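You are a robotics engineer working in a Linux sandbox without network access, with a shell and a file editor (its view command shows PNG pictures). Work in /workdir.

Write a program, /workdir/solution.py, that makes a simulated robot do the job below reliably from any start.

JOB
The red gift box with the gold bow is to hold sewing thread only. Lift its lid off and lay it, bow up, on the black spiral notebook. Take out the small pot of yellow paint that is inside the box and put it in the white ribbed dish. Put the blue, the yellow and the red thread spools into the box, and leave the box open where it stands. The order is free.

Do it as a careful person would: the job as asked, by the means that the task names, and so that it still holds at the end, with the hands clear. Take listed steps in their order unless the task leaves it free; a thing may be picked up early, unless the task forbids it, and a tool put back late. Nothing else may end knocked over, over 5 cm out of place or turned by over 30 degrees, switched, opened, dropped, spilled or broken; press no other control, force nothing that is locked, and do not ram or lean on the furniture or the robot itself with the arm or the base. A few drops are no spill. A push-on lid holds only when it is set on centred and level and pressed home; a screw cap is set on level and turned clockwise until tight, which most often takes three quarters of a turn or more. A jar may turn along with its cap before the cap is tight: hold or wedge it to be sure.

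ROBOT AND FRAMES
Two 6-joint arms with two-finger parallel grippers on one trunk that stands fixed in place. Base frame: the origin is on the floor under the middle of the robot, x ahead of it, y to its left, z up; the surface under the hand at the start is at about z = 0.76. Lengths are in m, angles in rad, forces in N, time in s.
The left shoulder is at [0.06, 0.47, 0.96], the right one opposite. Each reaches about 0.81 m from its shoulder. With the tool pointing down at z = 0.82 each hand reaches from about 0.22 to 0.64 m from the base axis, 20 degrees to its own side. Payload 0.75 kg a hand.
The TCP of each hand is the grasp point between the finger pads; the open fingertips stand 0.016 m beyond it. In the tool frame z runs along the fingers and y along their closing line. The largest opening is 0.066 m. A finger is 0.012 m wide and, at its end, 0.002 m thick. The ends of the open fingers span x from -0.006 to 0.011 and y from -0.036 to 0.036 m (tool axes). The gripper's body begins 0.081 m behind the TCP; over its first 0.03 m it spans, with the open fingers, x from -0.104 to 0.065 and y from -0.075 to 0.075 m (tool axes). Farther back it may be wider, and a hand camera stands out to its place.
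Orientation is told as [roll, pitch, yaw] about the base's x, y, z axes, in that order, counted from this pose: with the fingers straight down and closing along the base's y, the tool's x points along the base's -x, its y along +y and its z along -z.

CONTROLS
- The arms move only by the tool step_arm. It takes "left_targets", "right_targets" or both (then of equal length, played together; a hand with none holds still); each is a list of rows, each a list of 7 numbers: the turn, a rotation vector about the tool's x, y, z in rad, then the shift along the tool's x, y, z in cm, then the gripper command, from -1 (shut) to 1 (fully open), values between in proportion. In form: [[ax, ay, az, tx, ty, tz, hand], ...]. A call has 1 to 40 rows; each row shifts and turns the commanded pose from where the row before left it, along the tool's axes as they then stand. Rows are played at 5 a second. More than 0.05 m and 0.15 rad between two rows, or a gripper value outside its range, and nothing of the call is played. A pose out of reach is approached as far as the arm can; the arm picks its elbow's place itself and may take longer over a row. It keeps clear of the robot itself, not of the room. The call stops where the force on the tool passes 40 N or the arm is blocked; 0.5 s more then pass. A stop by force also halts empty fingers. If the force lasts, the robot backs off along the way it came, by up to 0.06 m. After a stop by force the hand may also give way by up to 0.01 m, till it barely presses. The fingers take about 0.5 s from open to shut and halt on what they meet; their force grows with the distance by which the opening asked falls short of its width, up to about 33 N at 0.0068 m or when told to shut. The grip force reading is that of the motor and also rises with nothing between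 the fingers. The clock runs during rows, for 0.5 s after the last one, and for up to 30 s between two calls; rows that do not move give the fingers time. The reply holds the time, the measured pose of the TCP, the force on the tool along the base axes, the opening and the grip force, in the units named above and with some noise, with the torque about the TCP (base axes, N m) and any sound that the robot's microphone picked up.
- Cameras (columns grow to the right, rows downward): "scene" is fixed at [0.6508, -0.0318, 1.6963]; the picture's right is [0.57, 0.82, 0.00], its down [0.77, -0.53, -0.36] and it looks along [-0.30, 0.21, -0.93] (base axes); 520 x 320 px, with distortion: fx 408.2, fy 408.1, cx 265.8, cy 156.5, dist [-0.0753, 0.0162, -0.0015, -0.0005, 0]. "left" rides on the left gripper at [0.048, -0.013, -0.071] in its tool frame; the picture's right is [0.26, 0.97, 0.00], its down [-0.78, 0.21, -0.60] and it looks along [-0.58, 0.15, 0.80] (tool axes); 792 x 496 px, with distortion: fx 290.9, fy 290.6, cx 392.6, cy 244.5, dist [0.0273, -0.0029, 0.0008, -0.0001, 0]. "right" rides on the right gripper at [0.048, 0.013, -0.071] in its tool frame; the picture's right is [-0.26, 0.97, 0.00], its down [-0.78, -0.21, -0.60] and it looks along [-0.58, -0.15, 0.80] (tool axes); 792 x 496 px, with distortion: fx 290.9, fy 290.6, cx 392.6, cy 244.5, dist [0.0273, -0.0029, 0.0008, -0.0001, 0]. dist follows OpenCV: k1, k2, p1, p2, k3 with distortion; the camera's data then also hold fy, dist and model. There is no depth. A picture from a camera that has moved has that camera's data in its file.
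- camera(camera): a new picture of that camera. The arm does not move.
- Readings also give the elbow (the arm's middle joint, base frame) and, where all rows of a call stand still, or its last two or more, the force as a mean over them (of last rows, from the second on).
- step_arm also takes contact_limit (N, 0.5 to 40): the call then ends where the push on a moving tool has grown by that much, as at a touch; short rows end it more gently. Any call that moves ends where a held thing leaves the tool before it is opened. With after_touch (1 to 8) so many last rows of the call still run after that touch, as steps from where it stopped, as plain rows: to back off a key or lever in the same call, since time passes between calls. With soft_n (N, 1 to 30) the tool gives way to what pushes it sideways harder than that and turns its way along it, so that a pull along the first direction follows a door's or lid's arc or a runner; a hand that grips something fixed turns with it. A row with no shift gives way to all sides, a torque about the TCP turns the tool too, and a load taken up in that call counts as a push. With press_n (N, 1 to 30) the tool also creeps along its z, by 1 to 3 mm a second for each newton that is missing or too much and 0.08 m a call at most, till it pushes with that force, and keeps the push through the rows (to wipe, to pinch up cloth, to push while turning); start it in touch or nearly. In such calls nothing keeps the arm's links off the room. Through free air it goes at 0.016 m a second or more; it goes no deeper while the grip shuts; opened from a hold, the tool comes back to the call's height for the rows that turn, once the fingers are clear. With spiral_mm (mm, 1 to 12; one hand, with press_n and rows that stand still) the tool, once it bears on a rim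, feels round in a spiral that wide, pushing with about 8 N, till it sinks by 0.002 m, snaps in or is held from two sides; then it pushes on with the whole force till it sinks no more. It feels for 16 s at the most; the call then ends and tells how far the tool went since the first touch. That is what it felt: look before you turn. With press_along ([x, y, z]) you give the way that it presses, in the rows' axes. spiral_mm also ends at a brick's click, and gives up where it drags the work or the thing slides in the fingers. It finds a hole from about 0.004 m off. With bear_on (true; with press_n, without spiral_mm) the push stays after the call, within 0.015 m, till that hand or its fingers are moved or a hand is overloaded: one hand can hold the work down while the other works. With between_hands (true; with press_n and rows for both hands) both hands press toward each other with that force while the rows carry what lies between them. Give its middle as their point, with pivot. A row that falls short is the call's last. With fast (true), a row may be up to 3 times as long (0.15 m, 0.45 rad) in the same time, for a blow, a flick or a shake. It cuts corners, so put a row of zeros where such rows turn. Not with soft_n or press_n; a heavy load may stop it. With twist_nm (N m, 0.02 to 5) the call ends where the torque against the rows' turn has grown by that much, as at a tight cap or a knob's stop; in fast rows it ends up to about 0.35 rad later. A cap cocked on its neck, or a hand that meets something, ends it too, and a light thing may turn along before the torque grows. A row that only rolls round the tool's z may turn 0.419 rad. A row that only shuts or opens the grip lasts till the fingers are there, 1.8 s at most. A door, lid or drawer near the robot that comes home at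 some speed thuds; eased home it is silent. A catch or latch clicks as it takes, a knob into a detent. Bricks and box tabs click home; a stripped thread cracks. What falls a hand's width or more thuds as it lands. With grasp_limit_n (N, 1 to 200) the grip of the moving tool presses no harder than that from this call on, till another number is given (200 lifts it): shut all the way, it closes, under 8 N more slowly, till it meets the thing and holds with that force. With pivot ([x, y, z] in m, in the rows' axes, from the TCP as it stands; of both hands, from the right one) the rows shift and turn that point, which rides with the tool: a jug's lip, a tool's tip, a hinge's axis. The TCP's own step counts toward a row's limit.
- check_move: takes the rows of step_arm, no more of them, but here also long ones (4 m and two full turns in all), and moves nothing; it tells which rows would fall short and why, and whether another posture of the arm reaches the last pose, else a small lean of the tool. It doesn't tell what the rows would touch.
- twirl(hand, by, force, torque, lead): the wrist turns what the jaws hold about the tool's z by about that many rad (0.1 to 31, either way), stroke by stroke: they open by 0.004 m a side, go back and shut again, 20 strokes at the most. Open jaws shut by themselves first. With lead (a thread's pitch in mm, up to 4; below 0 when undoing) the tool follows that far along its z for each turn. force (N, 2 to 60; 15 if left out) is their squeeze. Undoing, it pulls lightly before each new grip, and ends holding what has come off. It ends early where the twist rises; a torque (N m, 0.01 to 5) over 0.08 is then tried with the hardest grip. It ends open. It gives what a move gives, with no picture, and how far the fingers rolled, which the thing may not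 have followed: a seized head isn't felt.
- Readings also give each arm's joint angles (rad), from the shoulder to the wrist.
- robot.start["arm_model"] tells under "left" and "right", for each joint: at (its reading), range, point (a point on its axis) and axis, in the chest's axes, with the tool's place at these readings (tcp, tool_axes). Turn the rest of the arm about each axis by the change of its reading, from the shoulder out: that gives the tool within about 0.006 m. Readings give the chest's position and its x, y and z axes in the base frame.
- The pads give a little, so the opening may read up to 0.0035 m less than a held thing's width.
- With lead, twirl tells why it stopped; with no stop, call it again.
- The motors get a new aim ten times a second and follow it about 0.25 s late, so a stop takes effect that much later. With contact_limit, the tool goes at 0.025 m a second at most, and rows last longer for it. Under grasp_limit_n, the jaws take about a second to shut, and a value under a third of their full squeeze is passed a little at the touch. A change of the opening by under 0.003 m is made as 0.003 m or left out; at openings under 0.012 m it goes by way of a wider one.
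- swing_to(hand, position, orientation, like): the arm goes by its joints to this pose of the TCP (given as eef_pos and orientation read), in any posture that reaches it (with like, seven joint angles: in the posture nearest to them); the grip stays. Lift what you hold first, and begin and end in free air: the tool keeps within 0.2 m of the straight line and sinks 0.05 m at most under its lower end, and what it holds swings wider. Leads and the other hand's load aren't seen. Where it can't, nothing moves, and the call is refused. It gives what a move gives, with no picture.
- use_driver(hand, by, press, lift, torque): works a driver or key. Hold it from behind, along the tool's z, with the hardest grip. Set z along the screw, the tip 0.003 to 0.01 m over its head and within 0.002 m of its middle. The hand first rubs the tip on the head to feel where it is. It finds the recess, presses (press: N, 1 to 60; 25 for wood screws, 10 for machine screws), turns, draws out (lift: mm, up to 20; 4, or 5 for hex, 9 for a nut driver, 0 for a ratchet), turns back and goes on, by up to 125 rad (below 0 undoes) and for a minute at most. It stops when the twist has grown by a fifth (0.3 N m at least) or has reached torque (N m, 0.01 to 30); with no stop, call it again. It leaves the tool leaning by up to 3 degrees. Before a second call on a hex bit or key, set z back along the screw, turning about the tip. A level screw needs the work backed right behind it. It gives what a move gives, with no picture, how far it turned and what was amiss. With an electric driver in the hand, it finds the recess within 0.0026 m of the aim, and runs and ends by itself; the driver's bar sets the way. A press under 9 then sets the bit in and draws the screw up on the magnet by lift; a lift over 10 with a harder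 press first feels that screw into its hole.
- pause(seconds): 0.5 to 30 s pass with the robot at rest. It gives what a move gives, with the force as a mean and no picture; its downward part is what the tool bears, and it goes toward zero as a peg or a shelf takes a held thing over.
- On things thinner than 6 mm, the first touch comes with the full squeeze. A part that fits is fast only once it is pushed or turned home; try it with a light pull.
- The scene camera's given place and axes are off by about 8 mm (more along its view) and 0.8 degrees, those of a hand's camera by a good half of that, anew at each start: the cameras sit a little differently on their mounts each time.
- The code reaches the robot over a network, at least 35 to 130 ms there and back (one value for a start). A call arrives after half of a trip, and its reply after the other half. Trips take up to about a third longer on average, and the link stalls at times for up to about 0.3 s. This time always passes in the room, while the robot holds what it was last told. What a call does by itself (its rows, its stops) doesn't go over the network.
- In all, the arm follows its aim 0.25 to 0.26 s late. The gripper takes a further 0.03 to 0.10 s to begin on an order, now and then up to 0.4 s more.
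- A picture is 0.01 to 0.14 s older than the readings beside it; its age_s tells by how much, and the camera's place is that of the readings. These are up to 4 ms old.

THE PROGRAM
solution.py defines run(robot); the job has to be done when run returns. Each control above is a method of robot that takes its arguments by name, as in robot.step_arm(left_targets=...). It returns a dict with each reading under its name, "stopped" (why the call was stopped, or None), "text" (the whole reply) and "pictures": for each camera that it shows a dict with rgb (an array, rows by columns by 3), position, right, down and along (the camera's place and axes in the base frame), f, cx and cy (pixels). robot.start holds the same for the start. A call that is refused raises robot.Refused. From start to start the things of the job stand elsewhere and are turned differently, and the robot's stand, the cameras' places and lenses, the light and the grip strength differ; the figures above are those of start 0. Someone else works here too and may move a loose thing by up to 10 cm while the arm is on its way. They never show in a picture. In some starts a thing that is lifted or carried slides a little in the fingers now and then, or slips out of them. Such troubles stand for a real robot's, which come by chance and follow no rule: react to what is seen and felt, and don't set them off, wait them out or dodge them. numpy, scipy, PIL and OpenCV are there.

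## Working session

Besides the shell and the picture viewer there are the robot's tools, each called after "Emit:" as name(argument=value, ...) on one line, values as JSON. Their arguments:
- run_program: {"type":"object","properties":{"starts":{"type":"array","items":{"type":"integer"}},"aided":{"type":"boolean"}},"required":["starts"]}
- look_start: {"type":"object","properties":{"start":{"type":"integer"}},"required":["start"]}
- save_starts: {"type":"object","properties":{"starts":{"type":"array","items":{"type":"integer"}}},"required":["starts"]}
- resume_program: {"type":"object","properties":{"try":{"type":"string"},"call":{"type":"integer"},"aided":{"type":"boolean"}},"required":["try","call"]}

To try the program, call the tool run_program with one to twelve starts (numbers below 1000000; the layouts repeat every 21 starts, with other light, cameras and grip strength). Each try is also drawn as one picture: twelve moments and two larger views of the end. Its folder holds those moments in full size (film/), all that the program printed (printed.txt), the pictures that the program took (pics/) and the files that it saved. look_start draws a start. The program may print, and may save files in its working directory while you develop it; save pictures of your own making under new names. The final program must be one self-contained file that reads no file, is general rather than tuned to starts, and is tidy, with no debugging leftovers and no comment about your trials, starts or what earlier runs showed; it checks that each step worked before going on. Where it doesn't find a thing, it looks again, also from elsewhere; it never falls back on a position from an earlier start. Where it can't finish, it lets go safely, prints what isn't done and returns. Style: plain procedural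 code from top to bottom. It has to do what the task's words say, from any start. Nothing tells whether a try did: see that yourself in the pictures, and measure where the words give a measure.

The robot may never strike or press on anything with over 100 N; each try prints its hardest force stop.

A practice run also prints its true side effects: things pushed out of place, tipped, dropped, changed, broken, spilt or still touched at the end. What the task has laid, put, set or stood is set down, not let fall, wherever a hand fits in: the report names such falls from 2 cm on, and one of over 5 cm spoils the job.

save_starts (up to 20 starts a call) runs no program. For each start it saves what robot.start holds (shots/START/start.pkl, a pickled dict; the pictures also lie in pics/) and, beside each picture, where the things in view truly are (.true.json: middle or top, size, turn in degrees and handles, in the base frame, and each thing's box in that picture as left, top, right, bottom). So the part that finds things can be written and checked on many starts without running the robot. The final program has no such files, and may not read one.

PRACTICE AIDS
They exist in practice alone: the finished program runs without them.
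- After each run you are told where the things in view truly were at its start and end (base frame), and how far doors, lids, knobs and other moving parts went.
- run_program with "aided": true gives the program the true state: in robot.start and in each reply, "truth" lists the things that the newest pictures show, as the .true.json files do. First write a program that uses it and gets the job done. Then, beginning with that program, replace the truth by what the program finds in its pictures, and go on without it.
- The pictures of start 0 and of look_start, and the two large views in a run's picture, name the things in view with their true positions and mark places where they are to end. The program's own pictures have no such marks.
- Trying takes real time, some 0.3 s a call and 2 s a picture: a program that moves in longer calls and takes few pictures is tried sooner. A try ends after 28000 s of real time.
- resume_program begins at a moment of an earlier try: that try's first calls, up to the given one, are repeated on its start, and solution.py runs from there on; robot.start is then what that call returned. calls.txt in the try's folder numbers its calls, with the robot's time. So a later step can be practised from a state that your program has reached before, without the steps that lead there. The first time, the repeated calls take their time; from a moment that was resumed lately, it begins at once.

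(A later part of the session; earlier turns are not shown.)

Emit:
run_program(starts=[210,212,213,214,215,216,217,218,219,220], aided=true)

```text
start 210: the program ran to its end; ended at 558 s after 364 calls; force stops 0; side effects: none; picture: runs/024_start210/film.png
truly, at the start (base frame, m): box lid middle [0.5, 0.1, 0.857], turned -90.0 degrees; sketchbook middle [0.5, 0.29, 0.766], turned -90.0 degrees; bead dish top [0.55, -0.04, 0.768], turned -90.0 degrees; thread spool middle [0.403, -0.119, 0.781], turned 126.0 degrees; thread spool middle [0.412, -0.024, 0.781], turned 156.0 degrees; thread spool middle [0.381, 0.127, 0.781], turned -35.0 degrees; moss bag middle [0.339, -0.25, 0.77]; bead dish middle [0.55, -0.04, 0.783], turned -90.0 degrees; spare gift box middle [0.5, 0.1, 0.808], turned -90.0 degrees; display base middle [0.55, -0.135, 0.766], turned -90.0 degrees
truly, at the end (base frame, m): box lid middle [0.502, 0.287, 0.799], turned 0.0 degrees; sketchbook middle [0.5, 0.29, 0.766], turned -90.0 degrees; yellow paint pot middle [0.551, -0.041, 0.789], turned -125.0 degrees; bead dish top [0.55, -0.04, 0.768], turned -90.0 degrees; thread spool middle [0.502, 0.117, 0.785], turned 91.0 degrees; spare box top [0.5, 0.101, 0.764], turned -90.0 degrees; thread spool middle [0.539, 0.102, 0.785], turned -114.0 degrees; thread spool middle [0.468, 0.097, 0.785], turned -29.0 degrees; moss bag middle [0.339, -0.25, 0.77]; silicone finger cap middle [0.548, 0.408, 0.767], turned 161.0 degrees; silicone finger cap middle [0.6, 0.423, 0.767], turned -137.0 degrees; paint rag middle [0.608, -0.367, 0.761], its own corners [[0.498, -0.274, 0.761], [0.513, -0.471, 0.761], [0.711, -0.457, 0.761], [0.696, -0.26, 0.761]], 100% lying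 open
truly, parts that move: doll head turns from 0 (shut) to 90 (open) degrees: 0 at the start, 0 to 0 on the way, 0 at the end; glue gun trigger turns from 0 (shut) to 17 (open) degrees: -0 at the start, -0 to -0 on the way, -0 at the end; glue gun switch slides from 0 (shut) to 8 (open) mm: 8 at the start, 8 to 8 on the way, 8 at the end; glue gun stand turns from 70 (shut) to 0 (open) degrees: 0 at the start, 0 to 0 on the way, 0 at the end

start 212: the program ran to its end; ended at 619 s after 414 calls; force stops 0; side effects: none; picture: runs/024_start212/film.png
truly, at the start (base frame, m): box lid middle [0.5, 0.1, 0.857], turned -90.0 degrees; sketchbook middle [0.364, 0.314, 0.766], turned -10.0 degrees; bead dish top [0.55, -0.04, 0.768], turned -90.0 degrees; thread spool middle [0.456, -0.065, 0.781], turned -104.0 degrees; thread spool middle [0.427, -0.12, 0.781], turned 80.0 degrees; thread spool middle [0.387, -0.059, 0.781], turned 44.0 degrees; moss bag middle [0.339, -0.25, 0.77]; spare gift box middle [0.5, 0.1, 0.808], turned -90.0 degrees; bead dish middle [0.55, -0.04, 0.783], turned -90.0 degrees; display base middle [0.55, -0.135, 0.766], turned -90.0 degrees
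truly, at the end (base frame, m): box lid middle [0.369, 0.314, 0.799], turned -10.0 degrees; sketchbook middle [0.364, 0.314, 0.766], turned -10.0 degrees; yellow paint pot middle [0.551, -0.038, 0.789], turned -169.0 degrees; bead dish top [0.55, -0.04, 0.768], turned -90.0 degrees; thread spool middle [0.502, 0.115, 0.785], turned -136.0 degrees; spare box top [0.501, 0.099, 0.764], turned -90.0 degrees; thread spool middle [0.535, 0.1, 0.785], turned 153.0 degrees; thread spool middle [0.501, 0.068, 0.785], turned 4.0 degrees; moss bag middle [0.339, -0.25, 0.77]; silicone finger cap middle [0.548, 0.407, 0.767], turned 161.0 degrees; silicone finger cap middle [0.6, 0.423, 0.767], turned -137.0 degrees; paint rag middle [0.608, -0.367, 0.761], its own corners [[0.498, -0.274, 0.761], [0.513, -0.471, 0.761], [0.711, -0.457, 0.761], [0.696, -0.26, 0.761]], 100% lying open
truly, parts that move: doll right arm turns from 0 (shut) to 60 (open) degrees: -0 at the start, -0 to -0 on the way, -0 at the end; doll head turns from 0 (shut) to 90 (open) degrees: 0 at the start, 0 to 0 on the way, 0 at the end; glue gun trigger turns from 0 (shut) to 17 (open) degrees: -0 at the start, -0 to -0 on the way, -0 at the end; glue gun switch slides from 0 (shut) to 8 (open) mm: 8 at the start, 8 to 8 on the way, 8 at the end; loaded glue stick slides from 0 (shut) to 110 (open) mm: 0 at the start, 0 to 0 on the way, 0 at the end; doll right leg turns from 0 (shut) to 80 (open) degrees: 0 at the start, 0 to 0 on the way, 0 at the end

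start 213: the program ran to its end; ended at 674 s after 449 calls; force stops 0; side effects: none; picture: runs/024_start213/film.png
truly, at the start (base frame, m): box lid middle [0.55, 0.1, 0.857], turned -90.0 degrees; sketchbook middle [0.451, 0.364, 0.766], turned -167.0 degrees; bead dish top [0.6, -0.04, 0.768], turned -90.0 degrees; thread spool middle [0.505, -0.007, 0.781], turned -119.0 degrees; thread spool middle [0.479, -0.118, 0.781], turned 120.0 degrees; thread spool middle [0.394, 0.062, 0.781], turned 89.0 degrees; moss bag middle [0.389, -0.25, 0.77]; spare gift box middle [0.55, 0.1, 0.808], turned -90.0 degrees; bead dish middle [0.6, -0.04, 0.783], turned -90.0 degrees; display base middle [0.6, -0.135, 0.766], turned -90.0 degrees
truly, at the end (base frame, m): box lid middle [0.448, 0.364, 0.799], turned -79.0 degrees; sketchbook middle [0.451, 0.364, 0.766], turned -167.0 degrees; yellow paint pot middle [0.599, -0.039, 0.789], turned -146.0 degrees; bead dish top [0.6, -0.04, 0.768], turned -90.0 degrees; thread spool middle [0.536, 0.101, 0.785], turned -50.0 degrees; spare box top [0.553, 0.1, 0.764], turned -92.0 degrees; thread spool middle [0.573, 0.106, 0.785], turned -147.0 degrees; thread spool middle [0.543, 0.071, 0.785], turned 47.0 degrees; moss bag middle [0.389, -0.25, 0.77]; silicone finger cap middle [0.598, 0.407, 0.767], turned 161.0 degrees
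truly, parts that move: glue gun trigger turns from 0 (shut) to 17 (open) degrees: -0 at the start, -0 to -0 on the way, -0 at the end; loaded glue stick slides from 0 (shut) to 110 (open) mm: 0 at the start, 0 to 0 on the way, 0 at the end; doll head turns from 0 (shut) to 90 (open) degrees: 0 at the start, 0 to 0 on the way, 0 at the end; doll right arm turns from 0 (shut) to 60 (open) degrees: -0 at the start, -0 to -0 on the way, -0 at the end; glue gun stand turns from 70 (shut) to 0 (open) degrees: 0 at the start, 0 to 0 on the way, 0 at the end; glue gun switch slides from 0 (shut) to 8 (open) mm: 8 at the start, 8 to 8 on the way, 8 at the end

start 214: the program ran to its end; ended at 581 s after 365 calls; force stops 0; side effects: none; picture: runs/024_start214/film.png
truly, at the start (base frame, m): box lid middle [0.5, 0.1, 0.857], turned -90.0 degrees; sketchbook middle [0.381, 0.264, 0.766], turned -90.0 degrees; bead dish top [0.55, -0.04, 0.768], turned -90.0 degrees; thread spool middle [0.372, 0.055, 0.781], turned -142.0 degrees; thread spool middle [0.363, -0.151, 0.781], turned 92.0 degrees; thread spool middle [0.342, -0.008, 0.781], turned 91.0 degrees; moss bag middle [0.339, -0.25, 0.77]; spare gift box middle [0.5, 0.1, 0.808], turned -90.0 degrees; bead dish middle [0.55, -0.04, 0.783], turned -90.0 degrees; display base middle [0.55, -0.135, 0.766], turned -90.0 degrees; silicone finger cap middle [0.548, 0.407, 0.767], turned 161.0 degrees; silicone finger cap middle [0.6, 0.423, 0.767], turned -137.0 degrees
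truly, at the end (base frame, m): box lid middle [0.384, 0.273, 0.799], turned -2.0 degrees; sketchbook middle [0.381, 0.264, 0.766], turned -90.0 degrees; yellow paint pot middle [0.55, -0.042, 0.789], turned -134.0 degrees; bead dish top [0.55, -0.04, 0.768], turned -90.0 degrees; thread spool middle [0.494, 0.1, 0.785], turned -129.0 degrees; spare box top [0.501, 0.1, 0.764], turned -92.0 degrees; thread spool middle [0.534, 0.1, 0.785], turned 165.0 degrees; thread spool middle [0.51, 0.132, 0.785], turned 60.0 degrees; moss bag middle [0.339, -0.25, 0.77]; silicone finger cap middle [0.548, 0.407, 0.767], turned 161.0 degrees; silicone finger cap middle [0.6, 0.423, 0.767], turned -137.0 degrees
truly, parts that move: doll head turns from 0 (shut) to 90 (open) degrees: 0 at the start, 0 to 0 on the way, 0 at the end; glue gun trigger turns from 0 (shut) to 17 (open) degrees: -0 at the start, -0 to -0 on the way, -0 at the end; glue gun switch slides from 0 (shut) to 8 (open) mm: 8 at the start, 8 to 8 on the way, 8 at the end; glue gun stand turns from 70 (shut) to 0 (open) degrees: 0 at the start, 0 to 0 on the way, 0 at the end; doll right arm turns from 0 (shut) to 60 (open) degrees: -0 at the start, -0 to -0 on the way, -0 at the end

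start 215: the program ran to its end; ended at 516 s after 322 calls; force stops 0; side effects: none; picture: runs/024_start215/film.png
truly, at the start (base frame, m): box lid middle [0.5, 0.1, 0.857], turned -90.0 degrees; sketchbook middle [0.365, 0.274, 0.766], turned 90.0 degrees; bead dish top [0.55, -0.04, 0.768], turned -90.0 degrees; thread spool middle [0.424, -0.069, 0.781], turned 79.0 degrees; thread spool middle [0.328, -0.124, 0.781], turned 29.0 degrees; thread spool middle [0.294, 0.044, 0.781], turned 129.0 degrees; moss bag middle [0.339, -0.25, 0.77]; spare gift box middle [0.5, 0.1, 0.808], turned -90.0 degrees; display base middle [0.55, -0.135, 0.766], turned -90.0 degrees; bead dish middle [0.55, -0.04, 0.783], turned -90.0 degrees; silicone finger cap middle [0.548, 0.408, 0.767], turned 161.0 degrees; silicone finger cap middle [0.6, 0.423, 0.767], turned -137.0 degrees
truly, at the end (base frame, m): box lid middle [0.363, 0.277, 0.799], turned 0.0 degrees; sketchbook middle [0.365, 0.274, 0.766], turned 91.0 degrees; yellow paint pot middle [0.549, -0.041, 0.789], turned -124.0 degrees; bead dish top [0.55, -0.04, 0.768], turned -90.0 degrees; thread spool middle [0.542, 0.107, 0.785], turned 139.0 degrees; spare box top [0.5, 0.101, 0.764], turned -90.0 degrees; thread spool middle [0.506, 0.059, 0.785], turned 3.0 degrees; thread spool middle [0.476, 0.099, 0.785], turned -171.0 degrees; moss bag middle [0.339, -0.25, 0.77]; silicone finger cap middle [0.548, 0.408, 0.767], turned 161.0 degrees; silicone finger cap middle [0.6, 0.423, 0.767], turned -137.0 degrees; paint rag middle [0.608, -0.367, 0.761], its own corners [[0.498, -0.274, 0.761], [0.513, -0.471, 0.761], [0.711, -0.457, 0.761], [0.696, -0.26, 0.761]], 100% lying open
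truly, parts that move: doll head turns from 0 (shut) to 90 (open) degrees: 0 at the start, 0 to 0 on the way, 0 at the end; doll right arm turns from 0 (shut) to 60 (open) degrees: -0 at the start, -0 to -0 on the way, -0 at the end; glue gun trigger turns from 0 (shut) to 17 (open) degrees: -0 at the start, -0 to -0 on the way, -0 at the end; glue gun switch slides from 0 (shut) to 8 (open) mm: 8 at the start, 8 to 8 on the way, 8 at the end; glue gun stand turns from 70 (shut) to 0 (open) degrees: 0 at the start, 0 to 0 on the way, 0 at the end

start 216: the program ran to its end; ended at 519 s after 325 calls; force stops 0; side effects: none; picture: runs/024_start216/film.png
truly, at the start (base frame, m): box lid middle [0.5, 0.15, 0.857], turned -90.0 degrees; sketchbook middle [0.435, 0.326, 0.766], turned -96.0 degrees; bead dish top [0.55, 0.01, 0.768], turned -90.0 degrees; thread spool middle [0.349, -0.001, 0.781], turned 18.0 degrees; thread spool middle [0.408, -0.003, 0.781], turned 84.0 degrees; thread spool middle [0.394, 0.078, 0.781], turned 20.0 degrees; moss bag middle [0.339, -0.2, 0.77]; spare gift box middle [0.5, 0.15, 0.808], turned -90.0 degrees; bead dish middle [0.55, 0.01, 0.783], turned -90.0 degrees; display base middle [0.55, -0.085, 0.766], turned -90.0 degrees
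truly, at the end (base frame, m): box lid middle [0.437, 0.325, 0.799], turned -6.0 degrees; sketchbook middle [0.435, 0.326, 0.766], turned -96.0 degrees; yellow paint pot middle [0.549, 0.008, 0.789], turned -125.0 degrees; bead dish top [0.55, 0.01, 0.768], turned -90.0 degrees; thread spool middle [0.519, 0.15, 0.785], turned 53.0 degrees; spare box top [0.5, 0.15, 0.764], turned -90.0 degrees; thread spool middle [0.508, 0.118, 0.785], turned 48.0 degrees; thread spool middle [0.5, 0.183, 0.785], turned -80.0 degrees; moss bag middle [0.339, -0.2, 0.77]; silicone finger cap middle [0.548, 0.458, 0.767], turned 161.0 degrees; spare gift box middle [0.5, 0.15, 0.808], turned -90.0 degrees; silicone finger cap middle [0.6, 0.473, 0.767], turned -137.0 degrees
truly, parts that move: doll head turns from 0 (shut) to 90 (open) degrees: 0 at the start, 0 to 0 on the way, 0 at the end; glue gun trigger turns from 0 (shut) to 17 (open) degrees: -0 at the start, -0 to -0 on the way, -0 at the end; loaded glue stick slides from 0 (shut) to 110 (open) mm: 0 at the start, 0 to 0 on the way, 0 at the end; glue gun switch slides from 0 (shut) to 8 (open) mm: 8 at the start, 8 to 8 on the way, 8 at the end

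start 217: the program ran to its end; ended at 560 s after 366 calls; force stops 0; side effects: none; picture: runs/024_start217/film.png
truly, at the start (base frame, m): box lid middle [0.5, 0.15, 0.857], turned -90.0 degrees; sketchbook middle [0.5, 0.34, 0.766], turned -90.0 degrees; bead dish top [0.55, 0.01, 0.768], turned -90.0 degrees; thread spool middle [0.326, 0.048, 0.781], turned -7.0 degrees; thread spool middle [0.34, -0.093, 0.781], turned 137.0 degrees; thread spool middle [0.449, -0.064, 0.781], turned 178.0 degrees; moss bag middle [0.339, -0.2, 0.77]; bead dish middle [0.55, 0.01, 0.783], turned -90.0 degrees; display base middle [0.55, -0.085, 0.766], turned -90.0 degrees; spare gift box middle [0.5, 0.15, 0.808], turned -90.0 degrees
truly, at the end (base frame, m): box lid middle [0.499, 0.337, 0.799], turned 0.0 degrees; sketchbook middle [0.5, 0.34, 0.766], turned -90.0 degrees; yellow paint pot middle [0.547, 0.009, 0.789], turned -99.0 degrees; bead dish top [0.55, 0.01, 0.768], turned -90.0 degrees; thread spool middle [0.514, 0.15, 0.785], turned 48.0 degrees; spare box top [0.5, 0.15, 0.764], turned -90.0 degrees; thread spool middle [0.508, 0.11, 0.785], turned 112.0 degrees; thread spool middle [0.502, 0.182, 0.785], turned 163.0 degrees; moss bag middle [0.339, -0.2, 0.77]; silicone finger cap middle [0.548, 0.457, 0.767], turned 161.0 degrees; spare gift box middle [0.5, 0.15, 0.808], turned -90.0 degrees; silicone finger cap middle [0.6, 0.473, 0.767], turned -137.0 degrees
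truly, parts that move: doll head turns from 0 (shut) to 90 (open) degrees: 0 at the start, 0 to 0 on the way, 0 at the end; glue gun trigger turns from 0 (shut) to 17 (open) degrees: -0 at the start, -0 to -0 on the way, -0 at the end; glue gun stand turns from 70 (shut) to 0 (open) degrees: 0 at the start, 0 to 0 on the way, 0 at the end

start 218: the program ran to its end; ended at 551 s after 367 calls; force stops 0; side effects: none; picture: runs/024_start218/film.png
truly, at the start (base frame, m): box lid middle [0.5, 0.1, 0.857], turned -90.0 degrees; sketchbook middle [0.508, 0.271, 0.766], turned 89.0 degrees; bead dish top [0.528, -0.025, 0.768], turned 90.0 degrees; thread spool middle [0.383, -0.052, 0.781], turned -65.0 degrees; thread spool middle [0.483, -0.214, 0.781], turned 178.0 degrees; thread spool middle [0.403, 0.039, 0.781], turned -103.0 degrees; moss bag middle [0.339, -0.25, 0.77]; bead dish middle [0.528, -0.025, 0.783], turned 90.0 degrees; display base middle [0.55, -0.135, 0.766], turned -90.0 degrees; spare gift box middle [0.5, 0.1, 0.808], turned -90.0 degrees
truly, at the end (base frame, m): box lid middle [0.507, 0.276, 0.799], turned -2.0 degrees; sketchbook middle [0.508, 0.271, 0.766], turned 89.0 degrees; yellow paint pot middle [0.527, -0.024, 0.789], turned -122.0 degrees; bead dish top [0.528, -0.025, 0.768], turned 90.0 degrees; thread spool middle [0.539, 0.095, 0.785], turned -21.0 degrees; spare box top [0.499, 0.099, 0.764], turned -91.0 degrees; thread spool middle [0.482, 0.098, 0.785], turned -92.0 degrees; thread spool middle [0.5, 0.128, 0.785], turned 159.0 degrees; moss bag middle [0.339, -0.25, 0.77]; silicone finger cap middle [0.548, 0.408, 0.767], turned 161.0 degrees; silicone finger cap middle [0.6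, 0.423, 0.767], turned -137.0 degrees
truly, parts that move: doll head turns from 0 (shut) to 90 (open) degrees: 0 at the start, 0 to 0 on the way, 0 at the end; glue gun trigger turns from 0 (shut) to 17 (open) degrees: -0 at the start, -0 to -0 on the way, -0 at the end; glue gun stand turns from 70 (shut) to 0 (open) degrees: 0 at the start, 0 to 0 on the way, 0 at the end; doll right arm turns from 0 (shut) to 60 (open) degrees: -0 at the start, -0 to -0 on the way, -0 at the end

start 219: the program ran to its end; ended at 617 s after 406 calls; force stops 0; side effects: none; picture: runs/024_start219/film.png
truly, at the start (base frame, m): box lid middle [0.5, 0.1, 0.857], turned -90.0 degrees; sketchbook middle [0.375, 0.326, 0.766], turned 106.0 degrees; bead dish top [0.55, -0.04, 0.768], turned -90.0 degrees; thread spool middle [0.405, -0.158, 0.781], turned 149.0 degrees; thread spool middle [0.309, -0.082, 0.781], turned -148.0 degrees; thread spool middle [0.467, -0.109, 0.781], turned 141.0 degrees; moss bag middle [0.339, -0.25, 0.77]; bead dish middle [0.55, -0.04, 0.783], turned -90.0 degrees; display base middle [0.55, -0.135, 0.766], turned -90.0 degrees; spare gift box middle [0.5, 0.1, 0.808], turned -90.0 degrees; glue gun cord middle [0.604, 0.823, 0.766]
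truly, at the end (base frame, m): box lid middle [0.375, 0.325, 0.799], turned 16.0 degrees; sketchbook middle [0.375, 0.326, 0.766], turned 106.0 degrees; yellow paint pot middle [0.549, -0.04, 0.789], turned -119.0 degrees; bead dish top [0.55, -0.04, 0.768], turned -90.0 degrees; thread spool middle [0.502, 0.123, 0.785], turned 114.0 degrees; spare box top [0.501, 0.1, 0.764], turned -90.0 degrees; thread spool middle [0.504, 0.074, 0.785], turned -173.0 degrees; thread spool middle [0.468, 0.098, 0.785], turned -165.0 degrees; moss bag middle [0.339, -0.25, 0.77]; silicone finger cap middle [0.548, 0.407, 0.767], turned 161.0 degrees; silicone finger cap middle [0.6, 0.423, 0.767], turned -137.0 degrees; paint rag middle [0.608, -0.367, 0.761], its own corners [[0.498, -0.274, 0.761], [0.513, -0.471, 0.761], [0.711, -0.457, 0.761], [0.696, -0.26, 0.761]], 100% lying open
truly, parts that move: doll head turns from 0 (shut) to 90 (open) degrees: 0 at the start, 0 to 0 on the way, 0 at the end; glue gun trigger turns from 0 (shut) to 17 (open) degrees: -0 at the start, -0 to -0 on the way, -0 at the end; glue gun switch slides from 0 (shut) to 8 (open) mm: 8 at the start, 8 to 8 on the way, 8 at the end; glue gun stand turns from 70 (shut) to 0 (open) degrees: 0 at the start, 0 to 0 on the way, 0 at the end; loaded glue stick slides from 0 (shut) to 110 (open) mm: 0 at the start, 0 to 0 on the way, 0 at the end

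start 220: the program ran to its end; ended at 580 s after 361 calls; force stops 0; side effects: none; picture: runs/024_start220/film.png
truly, at the start (base frame, m): box lid middle [0.5, 0.1, 0.857], turned -90.0 degrees; sketchbook middle [0.5, 0.29, 0.766], turned -90.0 degrees; bead dish top [0.55, -0.04, 0.768], turned -90.0 degrees; thread spool middle [0.342, -0.03, 0.781], turned 169.0 degrees; thread spool middle [0.428, -0.156, 0.781], turned -81.0 degrees; thread spool middle [0.359, 0.042, 0.781], turned 172.0 degrees; spare gift box middle [0.5, 0.1, 0.808], turned -90.0 degrees; moss bag middle [0.339, -0.25, 0.77]; silicone finger cap middle [0.548, 0.407, 0.767], turned 161.0 degrees; silicone finger cap middle [0.6, 0.423, 0.767], turned -137.0 degrees; bead dish middle [0.55, -0.04, 0.783], turned -90.0 degrees; display base middle [0.55, -0.135, 0.766], turned -90.0 degrees; glue trimming middle [0.702, 0.088, 0.761], its own corners [[0.688, 0.1, 0.761], [0.703, 0.082, 0.761], [0.714, 0.08, 0.761], [0.716, 0.087, 0.761]], 100% lying open
truly, at the end (base frame, m): box lid middle [0.499, 0.288, 0.799], turned 0.0 degrees; sketchbook middle [0.5, 0.29, 0.766], turned -90.0 degrees; yellow paint pot middle [0.551, -0.042, 0.789], turned -129.0 degrees; bead dish top [0.55, -0.04, 0.768], turned -90.0 degrees; thread spool middle [0.5, 0.098, 0.785], turned -132.0 degrees; spare box top [0.5, 0.098, 0.764], turned -90.0 degrees; thread spool middle [0.539, 0.099, 0.785], turned -5.0 degrees; thread spool middle [0.499, 0.056, 0.785], turned 132.0 degrees; moss bag middle [0.339, -0.25, 0.77]; silicone finger cap middle [0.548, 0.407, 0.767], turned 161.0 degrees; silicone finger cap middle [0.6, 0.423, 0.767], turned -137.0 degrees
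truly, parts that move: doll head turns from 0 (shut) to 90 (open) degrees: 0 at the start, 0 to 0 on the way, 0 at the end; glue gun trigger turns from 0 (shut) to 17 (open) degrees: -0 at the start, -0 to -0 on the way, -0 at the end; glue gun switch slides from 0 (shut) to 8 (open) mm: 8 at the start, 8 to 8 on the way, 8 at the end; loaded glue stick slides from 0 (shut) to 110 (open) mm: 0 at the start, 0 to 0 on the way, 0 at the end; glue gun stand turns from 70 (shut) to 0 (open) degrees: 0 at the start, 0 to 0 on the way, 0 at the end
```

```bash
cd /workdir && python dev/sum.py runs/024_*
```

```text
024_start210 legs 7 | grasp xy 2.0 z -2.4..1.0 | place xy 3.4 z 0.6..9.4 | room 4.7 | pot up ['7'] | surveys 1
024_start212 legs 8 | grasp xy 2.1 z -1.4..1.3 | place xy 2.6 z 0.4..4.6 | room 4.1 | pot up ['7'] | surveys 1
024_start213 legs 9 | grasp xy 2.6 z -2.0..1.0 | place xy 3.4 z 0.2..4.5 | room 1.6 | pot up ['7'] | surveys 1
024_start214 legs 7 | grasp xy 3.1 z -5.1..1.1 | place xy 2.2 z 0.8..2.1 | room 3.7 | pot up ['7'] | surveys 1
024_start215 legs 6 | grasp xy 2.5 z -3.7..0.8 | place xy 2.2 z 0.7..1.6 | room 0.8 | pot up ['7'] | surveys 1
024_start216 legs 6 | grasp xy 2.6 z -2.7..1.4 | place xy 2.8 z 0.9..4.6 | room 3.7 | pot up ['7'] | surveys 1
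024_start217 legs 7 | grasp xy 2.3 z -2.3..1.1 | place xy 1.3 z -0.9..4.2 | room 3.2 | pot up ['7'] | surveys 1
024_start218 legs 7 | grasp xy 1.8 z -2.0..1.9 | place xy 1.6 z -0.1..4.7 | room 5.7 | pot up ['7'] | surveys 1
024_start219 legs 8 | grasp xy 3.2 z -1.0..1.5 | place xy 2.2 z 0.8..3.3 | room 4.6 | pot up ['7'] | surveys 1
024_start220 legs 7 | grasp xy 1.6 z -0.5..1.5 | place xy 1.1 z 0.2..3.5 | room 4.2 | pot up ['7'] | surveys 1
glance lid [0.63, 0.64] pot [0.66, 0.67] dish [0.81, 0.82] spool [0.52, 0.54] box [0.74, 0.75]
search lid/far 0.71 spool/far 0.7 notebook/far 0.75 dish/far 0.81 notebook 0.56 lid 0.82 box 0.85 pot 0.66 dish 0.98 spool 0.67
```

Emit:
run_program(starts=[221,222,223,224,225,226,228,229,230], aided=true)

```text
start 221: the program ran to its end; ended at 489 s after 320 calls; force stops 0; side effects: none; picture: runs/025_start221/film.png
truly, at the start (base frame, m): box lid middle [0.5, 0.1, 0.857], turned -90.0 degrees; sketchbook middle [0.393, 0.323, 0.766], turned -102.0 degrees; bead dish top [0.55, -0.04, 0.768], turned -90.0 degrees; thread spool middle [0.333, 0.007, 0.781], turned 55.0 degrees; thread spool middle [0.374, -0.092, 0.781], turned -115.0 degrees; thread spool middle [0.25, -0.035, 0.781], turned 32.0 degrees; moss bag middle [0.339, -0.25, 0.77]; bead dish middle [0.55, -0.04, 0.783], turned -90.0 degrees; spare gift box middle [0.5, 0.1, 0.808], turned -90.0 degrees; display base middle [0.55, -0.135, 0.766], turned -90.0 degrees
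truly, at the end (base frame, m): box lid middle [0.395, 0.323, 0.799], turned -11.0 degrees; sketchbook middle [0.393, 0.323, 0.766], turned -102.0 degrees; yellow paint pot middle [0.549, -0.04, 0.789], turned -110.0 degrees; bead dish top [0.55, -0.04, 0.768], turned -90.0 degrees; thread spool middle [0.504, 0.116, 0.785], turned 25.0 degrees; spare box top [0.501, 0.099, 0.764], turned -90.0 degrees; thread spool middle [0.543, 0.09, 0.785], turned -55.0 degrees; thread spool middle [0.47, 0.09, 0.785], turned 102.0 degrees; moss bag middle [0.339, -0.25, 0.77]; silicone finger cap middle [0.548, 0.407, 0.767], turned 161.0 degrees; silicone finger cap middle [0.6, 0.423, 0.767], turned -137.0 degrees; paint rag middle [0.608, -0.367, 0.761], its own corners [[0.498, -0.274, 0.761], [0.513, -0.471, 0.761], [0.711, -0.457, 0.761], [0.696, -0.26, 0.761]], 100% lying open
truly, parts that move: doll head turns from 0 (shut) to 90 (open) degrees: 0 at the start, 0 to 0 on the way, 0 at the end; doll right arm turns from 0 (shut) to 60 (open) degrees: -0 at the start, -0 to -0 on the way, -0 at the end; glue gun trigger turns from 0 (shut) to 17 (open) degrees: -0 at the start, -0 to -0 on the way, -0 at the end; glue gun switch slides from 0 (shut) to 8 (open) mm: 8 at the start, 8 to 8 on the way, 8 at the end; glue gun stand turns from 70 (shut) to 0 (open) degrees: 0 at the start, 0 to 0 on the way, 0 at the end; loaded glue stick slides from 0 (shut) to 110 (open) mm: 0 at the start, 0 to 0 on the way, 0 at the end

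start 222: the program ran to its end; ended at 588 s after 364 calls; force stops 0; side effects: none; picture: runs/025_start222/film.png
truly, at the start (base frame, m): box lid middle [0.5, 0.1, 0.857], turned -90.0 degrees; sketchbook middle [0.547, 0.283, 0.766], turned -86.0 degrees; bead dish top [0.55, -0.04, 0.768], turned -90.0 degrees; thread spool middle [0.435, -0.017, 0.781], turned -34.0 degrees; thread spool middle [0.516, -0.24, 0.781], turned 17.0 degrees; thread spool middle [0.376, 0.057, 0.781], turned 67.0 degrees; spare gift box middle [0.5, 0.1, 0.808], turned -90.0 degrees; moss bag middle [0.339, -0.25, 0.77]; bead dish middle [0.55, -0.04, 0.783], turned -90.0 degrees; display base middle [0.55, -0.135, 0.766], turned -90.0 degrees
truly, at the end (base frame, m): box lid middle [0.546, 0.287, 0.799], turned 4.0 degrees; sketchbook middle [0.547, 0.283, 0.766], turned -86.0 degrees; yellow paint pot middle [0.55, -0.039, 0.789], turned -126.0 degrees; bead dish top [0.55, -0.04, 0.768], turned -90.0 degrees; thread spool middle [0.54, 0.108, 0.785], turned 44.0 degrees; spare box top [0.499, 0.101, 0.764], turned -90.0 degrees; thread spool middle [0.491, 0.098, 0.785], turned 110.0 degrees; thread spool middle [0.5, 0.062, 0.785], turned 7.0 degrees; moss bag middle [0.339, -0.25, 0.77]; silicone finger cap middle [0.548, 0.407, 0.767], turned 161.0 degrees; silicone finger cap middle [0.6, 0.423, 0.767], turned -137.0 degrees; paint rag middle [0.608, -0.367, 0.761], its own corners [[0.498, -0.274, 0.761], [0.513, -0.471, 0.761], [0.711, -0.457, 0.761], [0.696, -0.26, 0.761]], 100% lying open
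truly, parts that move: doll head turns from 0 (shut) to 90 (open) degrees: 0 at the start, 0 to 0 on the way, 0 at the end; glue gun trigger turns from 0 (shut) to 17 (open) degrees: -0 at the start, -0 to -0 on the way, -0 at the end; glue gun switch slides from 0 (shut) to 8 (open) mm: 8 at the start, 8 to 8 on the way, 8 at the end; doll right arm turns from 0 (shut) to 60 (open) degrees: -0 at the start, -0 to -0 on the way, -0 at the end; glue gun stand turns from 70 (shut) to 0 (open) degrees: 0 at the start, 0 to 0 on the way, 0 at the end

start 223: the program ran to its end; ended at 613 s after 402 calls; force stops 0; side effects: none; picture: runs/025_start223/film.png
truly, at the start (base frame, m): box lid middle [0.5, 0.1, 0.857], turned -90.0 degrees; sketchbook middle [0.453, 0.265, 0.766], turned -95.0 degrees; bead dish top [0.55, -0.04, 0.768], turned -90.0 degrees; thread spool middle [0.349, -0.136, 0.781], turned -161.0 degrees; thread spool middle [0.485, -0.226, 0.781], turned -137.0 degrees; thread spool middle [0.301, 0.089, 0.781], turned 179.0 degrees; moss bag middle [0.339, -0.25, 0.77]; bead dish middle [0.55, -0.04, 0.783], turned -90.0 degrees; display base middle [0.55, -0.135, 0.766], turned -90.0 degrees; spare gift box middle [0.5, 0.1, 0.808], turned -90.0 degrees; glue gun cord middle [0.604, 0.823, 0.766]; loaded glue stick middle [0.633, 0.637, 0.777], slid to 0.0 (shut 0.0, open 0.11)
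truly, at the end (base frame, m): box lid middle [0.451, 0.259, 0.799], turned -8.0 degrees; sketchbook middle [0.453, 0.265, 0.766], turned -95.0 degrees; yellow paint pot middle [0.549, -0.039, 0.789], turned -117.0 degrees; bead dish top [0.55, -0.04, 0.768], turned -90.0 degrees; thread spool middle [0.498, 0.125, 0.785], turned 152.0 degrees; spare box top [0.498, 0.101, 0.764], turned -91.0 degrees; thread spool middle [0.538, 0.099, 0.785], turned -49.0 degrees; thread spool middle [0.464, 0.101, 0.785], turned -123.0 degrees; moss bag middle [0.339, -0.25, 0.77]; silicone finger cap middle [0.548, 0.408, 0.767], turned 161.0 degrees; silicone finger cap middle [0.6, 0.423, 0.767], turned -137.0 degrees; paint rag middle [0.608, -0.367, 0.761], its own corners [[0.498, -0.274, 0.761], [0.513, -0.471, 0.761], [0.711, -0.457, 0.761], [0.696, -0.26, 0.761]], 100% lying open
truly, parts that move: loaded glue stick slides from 0 (shut) to 110 (open) mm: 0 at the start, 0 to 0 on the way, 0 at the end; doll head turns from 0 (shut) to 90 (open) degrees: 0 at the start, 0 to 0 on the way, 0 at the end; glue gun trigger turns from 0 (shut) to 17 (open) degrees: -0 at the start, -0 to -0 on the way, -0 at the end; glue gun switch slides from 0 (shut) to 8 (open) mm: 8 at the start, 8 to 8 on the way, 8 at the end; glue gun stand turns from 70 (shut) to 0 (open) degrees: 0 at the start, 0 to 0 on the way, 0 at the end; doll right arm turns from 0 (shut) to 60 (open) degrees: -0 at the start, -0 to -0 on the way, -0 at the end

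start 224: the program ran to its end; ended at 621 s after 410 calls; force stops 0; side effects: none; picture: runs/025_start224/film.png
truly, at the start (base frame, m): box lid middle [0.5, 0.1, 0.857], turned -90.0 degrees; sketchbook middle [0.5, 0.29, 0.766], turned -90.0 degrees; bead dish top [0.55, -0.04, 0.768], turned -90.0 degrees; thread spool middle [0.358, -0.129, 0.781], turned 71.0 degrees; thread spool middle [0.436, -0.166, 0.781], turned -121.0 degrees; thread spool middle [0.289, 0.0, 0.781], turned -96.0 degrees; moss bag middle [0.339, -0.25, 0.77]; spare gift box middle [0.5, 0.1, 0.808], turned -90.0 degrees; bead dish middle [0.55, -0.04, 0.783], turned -90.0 degrees; display base middle [0.55, -0.135, 0.766], turned -90.0 degrees; silicone finger cap middle [0.548, 0.408, 0.767], turned 161.0 degrees; silicone finger cap middle [0.6, 0.423, 0.767], turned -137.0 degrees
truly, at the end (base frame, m): box lid middle [0.502, 0.287, 0.799], turned -1.0 degrees; sketchbook middle [0.5, 0.29, 0.766], turned -90.0 degrees; yellow paint pot middle [0.552, -0.038, 0.789], turned -171.0 degrees; bead dish top [0.55, -0.04, 0.768], turned -90.0 degrees; thread spool middle [0.496, 0.1, 0.785], turned 170.0 degrees; spare box top [0.498, 0.1, 0.764], turned -91.0 degrees; thread spool middle [0.532, 0.099, 0.785], turned -69.0 degrees; thread spool middle [0.491, 0.131, 0.785], turned -126.0 degrees; moss bag middle [0.339, -0.25, 0.77]; silicone finger cap middle [0.548, 0.408, 0.767], turned 161.0 degrees; silicone finger cap middle [0.6, 0.423, 0.767], turned -137.0 degrees; paint rag middle [0.608, -0.367, 0.761], its own corners [[0.498, -0.274, 0.761], [0.513, -0.471, 0.761], [0.711, -0.457, 0.761], [0.696, -0.26, 0.761]], 100% lying open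; spare gift box middle [0.498, 0.1, 0.808], turned -91.0 degrees
truly, parts that move: doll head turns from 0 (shut) to 90 (open) degrees: 0 at the start, 0 to 0 on the way, 0 at the end; doll right arm turns from 0 (shut) to 60 (open) degrees: -0 at the start, -0 to -0 on the way, -0 at the end; glue gun trigger turns from 0 (shut) to 17 (open) degrees: -0 at the start, -0 to -0 on the way, -0 at the end; glue gun switch slides from 0 (shut) to 8 (open) mm: 8 at the start, 8 to 8 on the way, 8 at the end; glue gun stand turns from 70 (shut) to 0 (open) degrees: 0 at the start, 0 to 0 on the way, 0 at the end

start 225: the program ran to its end; ended at 561 s after 367 calls; force stops 0; side effects: none; picture: runs/025_start225/film.png
truly, at the start (base frame, m): box lid middle [0.5, 0.1, 0.857], turned -90.0 degrees; sketchbook middle [0.384, 0.35, 0.766], turned 153.0 degrees; bead dish top [0.55, -0.04, 0.768], turned -90.0 degrees; thread spool middle [0.325, -0.05, 0.781], turned -141.0 degrees; thread spool middle [0.398, -0.112, 0.781], turned 77.0 degrees; thread spool middle [0.348, 0.027, 0.781], turned 75.0 degrees; spare gift box middle [0.5, 0.1, 0.808], turned -90.0 degrees; moss bag middle [0.339, -0.25, 0.77]; bead dish middle [0.55, -0.04, 0.783], turned -90.0 degrees; display base middle [0.55, -0.135, 0.766], turned -90.0 degrees; silicone finger cap middle [0.548, 0.408, 0.767], turned 161.0 degrees; silicone finger cap middle [0.6, 0.423, 0.767], turned -137.0 degrees
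truly, at the end (base frame, m): box lid middle [0.382, 0.345, 0.799], turned -27.0 degrees; sketchbook middle [0.384, 0.35, 0.766], turned 153.0 degrees; yellow paint pot middle [0.553, -0.038, 0.789], turned -130.0 degrees; bead dish top [0.55, -0.04, 0.768], turned -90.0 degrees; thread spool middle [0.509, 0.1, 0.785], turned -82.0 degrees; spare box top [0.5, 0.099, 0.764], turned -91.0 degrees; thread spool middle [0.468, 0.101, 0.785], turned 156.0 degrees; thread spool middle [0.501, 0.058, 0.785], turned 40.0 degrees; moss bag middle [0.339, -0.25, 0.77]; silicone finger cap middle [0.548, 0.408, 0.767], turned 161.0 degrees; silicone finger cap middle [0.6, 0.423, 0.767], turned -137.0 degrees
truly, parts that move: doll head turns from 0 (shut) to 90 (open) degrees: 0 at the start, 0 to 0 on the way, 0 at the end; doll right arm turns from 0 (shut) to 60 (open) degrees: -0 at the start, -0 to -0 on the way, -0 at the end; glue gun trigger turns from 0 (shut) to 17 (open) degrees: -0 at the start, -0 to -0 on the way, -0 at the end; glue gun switch slides from 0 (shut) to 8 (open) mm: 8 at the start, 8 to 8 on the way, 8 at the end; glue gun stand turns from 70 (shut) to 0 (open) degrees: 0 at the start, 0 to 0 on the way, 0 at the end; loaded glue stick slides from 0 (shut) to 110 (open) mm: 0 at the start, 0 to 0 on the way, 0 at the end

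start 226: the program ran to its end; ended at 522 s after 322 calls; force stops 0; side effects: none; picture: runs/025_start226/film.png
truly, at the start (base frame, m): box lid middle [0.5, 0.1, 0.857], turned -90.0 degrees; sketchbook middle [0.437, 0.276, 0.766], turned -98.0 degrees; bead dish top [0.55, -0.04, 0.768], turned -90.0 degrees; thread spool middle [0.325, -0.062, 0.781], turned 20.0 degrees; thread spool middle [0.414, -0.036, 0.781], turned 23.0 degrees; thread spool middle [0.308, -0.012, 0.781], turned 94.0 degrees; moss bag middle [0.339, -0.25, 0.77]; bead dish middle [0.55, -0.04, 0.783], turned -90.0 degrees; display base middle [0.55, -0.135, 0.766], turned -90.0 degrees; spare gift box middle [0.5, 0.1, 0.808], turned -90.0 degrees
truly, at the end (base frame, m): box lid middle [0.44, 0.274, 0.799], turned -9.0 degrees; sketchbook middle [0.437, 0.276, 0.766], turned -98.0 degrees; yellow paint pot middle [0.547, -0.042, 0.789], turned -136.0 degrees; bead dish top [0.55, -0.04, 0.768], turned -90.0 degrees; thread spool middle [0.525, 0.098, 0.785], turned 83.0 degrees; spare box top [0.498, 0.099, 0.764], turned -91.0 degrees; thread spool middle [0.505, 0.065, 0.785], turned 11.0 degrees; thread spool middle [0.497, 0.131, 0.785], turned 68.0 degrees; moss bag middle [0.339, -0.25, 0.77]; silicone finger cap middle [0.548, 0.407, 0.767], turned 161.0 degrees; silicone finger cap middle [0.6, 0.423, 0.767], turned -137.0 degrees; paint rag middle [0.608, -0.367, 0.761], its own corners [[0.498, -0.274, 0.761], [0.513, -0.471, 0.761], [0.711, -0.457, 0.761], [0.696, -0.26, 0.761]], 100% lying open
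truly, parts that move: doll head turns from 0 (shut) to 90 (open) degrees: 0 at the start, 0 to 0 on the way, 0 at the end; doll right arm turns from 0 (shut) to 60 (open) degrees: -0 at the start, -0 to -0 on the way, -0 at the end; glue gun trigger turns from 0 (shut) to 17 (open) degrees: -0 at the start, -0 to -0 on the way, -0 at the end; glue gun switch slides from 0 (shut) to 8 (open) mm: 8 at the start, 8 to 8 on the way, 8 at the end; glue gun stand turns from 70 (shut) to 0 (open) degrees: 0 at the start, 0 to 0 on the way, 0 at the end

start 228: the program ran to its end; ended at 625 s after 410 calls; force stops 0; side effects: none; picture: runs/025_start228/film.png
truly, at the start (base frame, m): box lid middle [0.5, 0.1, 0.857], turned -90.0 degrees; sketchbook middle [0.5, 0.29, 0.766], turned -90.0 degrees; bead dish top [0.55, -0.04, 0.768], turned -90.0 degrees; thread spool middle [0.467, -0.019, 0.781], turned 23.0 degrees; thread spool middle [0.344, -0.072, 0.781], turned -114.0 degrees; thread spool middle [0.359, -0.134, 0.781], turned -16.0 degrees; moss bag middle [0.339, -0.25, 0.77]; bead dish middle [0.55, -0.04, 0.783], turned -90.0 degrees; display base middle [0.55, -0.135, 0.766], turned -90.0 degrees; spare gift box middle [0.5, 0.1, 0.808], turned -90.0 degrees
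truly, at the end (base frame, m): box lid middle [0.502, 0.289, 0.799], turned 0.0 degrees; sketchbook middle [0.5, 0.29, 0.766], turned -90.0 degrees; yellow paint pot middle [0.551, -0.038, 0.789], turned -125.0 degrees; bead dish top [0.55, -0.04, 0.768], turned -90.0 degrees; thread spool middle [0.504, 0.109, 0.785], turned -18.0 degrees; spare box top [0.501, 0.101, 0.764], turned -91.0 degrees; thread spool middle [0.541, 0.1, 0.785], turned -49.0 degrees; thread spool middle [0.467, 0.099, 0.785], turned 24.0 degrees; moss bag middle [0.339, -0.25, 0.77]; silicone finger cap middle [0.548, 0.408, 0.767], turned 161.0 degrees; silicone finger cap middle [0.6, 0.423, 0.767], turned -137.0 degrees; paint rag middle [0.608, -0.367, 0.761], its own corners [[0.498, -0.274, 0.761], [0.513, -0.471, 0.761], [0.711, -0.457, 0.761], [0.696, -0.26, 0.761]], 100% lying open
truly, parts that move: doll head turns from 0 (shut) to 90 (open) degrees: 0 at the start, 0 to 0 on the way, 0 at the end; doll right arm turns from 0 (shut) to 60 (open) degrees: -0 at the start, -0 to -0 on the way, -0 at the end; glue gun trigger turns from 0 (shut) to 17 (open) degrees: -0 at the start, -0 to -0 on the way, -0 at the end; glue gun switch slides from 0 (shut) to 8 (open) mm: 8 at the start, 8 to 8 on the way, 8 at the end; glue gun stand turns from 70 (shut) to 0 (open) degrees: 0 at the start, 0 to 0 on the way, 0 at the end

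start 229: the program ran to its end; ended at 499 s after 317 calls; force stops 0; side effects: none; picture: runs/025_start229/film.png
truly, at the start (base frame, m): box lid middle [0.5, 0.1, 0.857], turned -90.0 degrees; sketchbook middle [0.473, 0.282, 0.766], turned -88.0 degrees; bead dish top [0.42, -0.053, 0.768], turned -86.0 degrees; thread spool middle [0.393, 0.089, 0.781], turned -80.0 degrees; thread spool middle [0.342, -0.168, 0.781], turned 86.0 degrees; thread spool middle [0.292, 0.045, 0.781], turned -60.0 degrees; bead dish middle [0.42, -0.053, 0.783], turned -86.0 degrees; moss bag middle [0.339, -0.25, 0.77]; display base middle [0.55, -0.135, 0.766], turned -90.0 degrees; spare gift box middle [0.5, 0.1, 0.808], turned -90.0 degrees
truly, at the end (base frame, m): box lid middle [0.475, 0.285, 0.799], turned 1.0 degrees; sketchbook middle [0.473, 0.282, 0.766], turned -88.0 degrees; yellow paint pot middle [0.42, -0.053, 0.789], turned -57.0 degrees; bead dish top [0.42, -0.053, 0.768], turned -86.0 degrees; thread spool middle [0.525, 0.108, 0.785], turned -83.0 degrees; spare box top [0.5, 0.1, 0.764], turned -92.0 degrees; thread spool middle [0.481, 0.099, 0.785], turned 153.0 degrees; thread spool middle [0.499, 0.069, 0.785], turned -89.0 degrees; moss bag middle [0.339, -0.25, 0.77]; silicone finger cap middle [0.548, 0.408, 0.767], turned 161.0 degrees; silicone finger cap middle [0.6, 0.423, 0.767], turned -137.0 degrees; yellow paint pot lid middle [0.42, -0.053, 0.809], turned -57.0 degrees; paint rag middle [0.608, -0.367, 0.761], its own corners [[0.498, -0.274, 0.761], [0.513, -0.471, 0.761], [0.711, -0.457, 0.761], [0.696, -0.26, 0.761]], 100% lying open
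truly, parts that move: doll head turns from 0 (shut) to 90 (open) degrees: 0 at the start, 0 to 0 on the way, 0 at the end; doll right arm turns from 0 (shut) to 60 (open) degrees: -0 at the start, -0 to -0 on the way, -0 at the end; loaded glue stick slides from 0 (shut) to 110 (open) mm: 0 at the start, 0 to 0 on the way, 0 at the end; doll left arm turns from 0 (shut) to 60 (open) degrees: -0 at the start, -0 to -0 on the way, -0 at the end; glue gun trigger turns from 0 (shut) to 17 (open) degrees: -0 at the start, -0 to -0 on the way, -0 at the end; glue gun stand turns from 70 (shut) to 0 (open) degrees: 0 at the start, 0 to 0 on the way, 0 at the end; glue gun switch slides from 0 (shut) to 8 (open) mm: 8 at the start, 8 to 8 on the way, 8 at the end

start 230: the program ran to its end; ended at 602 s after 409 calls; force stops 0; side effects: none; picture: runs/025_start230/film.png
truly, at the start (base frame, m): box lid middle [0.5, 0.1, 0.857], turned -90.0 degrees; sketchbook middle [0.417, 0.348, 0.766], turned -175.0 degrees; bead dish top [0.561, -0.024, 0.768], turned -177.0 degrees; thread spool middle [0.427, -0.181, 0.781], turned 119.0 degrees; thread spool middle [0.419, -0.121, 0.781], turned 66.0 degrees; thread spool middle [0.286, 0.084, 0.781], turned -6.0 degrees; spare gift box middle [0.5, 0.1, 0.808], turned -90.0 degrees; moss bag middle [0.339, -0.25, 0.77]; bead dish middle [0.561, -0.024, 0.783], turned -177.0 degrees; display base middle [0.55, -0.135, 0.766], turned -90.0 degrees; silicone finger cap middle [0.548, 0.407, 0.767], turned 161.0 degrees
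truly, at the end (base frame, m): box lid middle [0.416, 0.347, 0.799], turned 3.0 degrees; sketchbook middle [0.417, 0.348, 0.766], turned -175.0 degrees; yellow paint pot middle [0.558, -0.025, 0.789], turned -120.0 degrees; bead dish top [0.561, -0.024, 0.768], turned -177.0 degrees; thread spool middle [0.498, 0.103, 0.785], turned 143.0 degrees; spare box top [0.499, 0.1, 0.764], turned -92.0 degrees; thread spool middle [0.539, 0.098, 0.785], turned 124.0 degrees; thread spool middle [0.493, 0.068, 0.785], turned -37.0 degrees; moss bag middle [0.339, -0.25, 0.77]; silicone finger cap middle [0.548, 0.407, 0.767], turned 161.0 degrees; silicone finger cap middle [0.6, 0.423, 0.767], turned -137.0 degrees; paint rag middle [0.608, -0.367, 0.761], its own corners [[0.498, -0.274, 0.761], [0.513, -0.471, 0.761], [0.711, -0.457, 0.761], [0.696, -0.26, 0.761]], 100% lying open; spare gift box middle [0.499, 0.1, 0.808], turned -92.0 degrees
truly, parts that move: doll head turns from 0 (shut) to 90 (open) degrees: 0 at the start, 0 to 0 on the way, 0 at the end; doll right arm turns from 0 (shut) to 60 (open) degrees: -0 at the start, -0 to -0 on the way, -0 at the end; glue gun trigger turns from 0 (shut) to 17 (open) degrees: -0 at the start, -0 to -0 on the way, -0 at the end; glue gun switch slides from 0 (shut) to 8 (open) mm: 8 at the start, 8 to 8 on the way, 8 at the end; loaded glue stick slides from 0 (shut) to 110 (open) mm: 0 at the start, 0 to 0 on the way, 0 at the end; glue gun stand turns from 70 (shut) to 0 (open) degrees: 0 at the start, 0 to 0 on the way, 0 at the end
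```

```bash
cd /workdir && python dev/sum.py runs/025_*; grep -h "search notebook" runs/02[345]_*/notes.txt | awk '$NF<0.66' ; grep -l "search notebook.*sure 0.5" runs/02[345]_*/notes.txt; grep -B3 "at place.* 9.4\]" runs/024_start210/notes.txt; grep -B4 "at grasp.*-5.1\]" runs/024_start214/notes.txt
```

```text
025_start221 legs 6 | grasp xy 4.0 z -3.5..0.9 | place xy 2.7 z 0.5..3.3 | room 2.7 | pot up ['7'] | surveys 1
025_start222 legs 7 | grasp xy 4.7 z -4.1..1.0 | place xy 2.4 z 0.3..3.6 | room 3.6 | pot up ['7'] | surveys 1
     load 103 pot [-1.  0. 11.] rot 0 0.15 0.57
025_start223 legs 8 | grasp xy 1.4 z 0.1..1.4 | place xy 2.2 z 0.1..4.5 | room 5.3 | pot up ['7'] | surveys 1
025_start224 legs 8 | grasp xy 2.7 z -1.9..1.2 | place xy 2.8 z -0.5..3.3 | room 4.9 | pot up ['7'] | surveys 1
025_start225 legs 7 | grasp xy 2.2 z -1.1..1.1 | place xy 2.6 z 0.7..3.7 | room 5.9 | pot up ['7'] | surveys 1
025_start226 legs 6 | grasp xy 2.6 z -1.8..1.2 | place xy 2.3 z -0.2..3.5 | room 3.8 | pot up ['7'] | surveys 1
025_start228 legs 8 | grasp xy 3.0 z -2.4..0.7 | place xy 2.1 z -0.1..3.7 | room 5.3 | pot up ['7'] | surveys 1
025_start229 legs 6 | grasp xy 1.9 z -1.6..1.0 | place xy 3.5 z -0.7..7.0 | room 4.7 | pot up ['7'] | surveys 1
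025_start230 legs 8 | grasp xy 1.7 z -0.7..1.4 | place xy 1.7 z -0.0..4.0 | room 4.1 | pot up ['7'] | surveys 1
glance lid [0.67, 0.67] pot [0.67, 0.68] dish [0.74, 0.81] spool [0.55, 0.55] box [0.75, 0.77]
search lid/far 0.74 spool/far 0.67 notebook/far 0.75 dish/far 0.83 notebook 0.79 lid 0.81 box 0.87 pot 0.67 dish 0.99 spool 0.64
[69]  . search notebook 1 3 [0.3774 0.2772 0.7722] tilt 0 sure 0.56
runs/024_start214/notes.txt
[49]  . load lid [ 1.  -1.5 -0. ] [-0.  0.  0.] sure 0.46 -> 0.52 w 0.015
[52]  . load lid [-0.1 -0.   3.9] [-0.  -2.3  0. ] sure 0.18 -> 0.49 w 0.015
[52]  . goal lid [ 0.  0. 21.] room 14.5 reach 0.444 heading -0
[58]  . at place [ 2.8 -0.9  9.4] [-0.3 -0.8  0. ] True
[75]  . search pot 0 3 [0.5049 0.104  0.7848] tilt 0 sure 0.69
[75]  . plan pot left spare 0.004 tilt 3 hold 0.0050
[78]  . glance pot [-0.5 -0.4 -0. ] sure 0.70
[86]  . glance pot [ 0.4 -0.1  0.1] sure 0.70
[91]  . at grasp [-2.4  2.  -5.1] [0.3 0.4 0. ]
```

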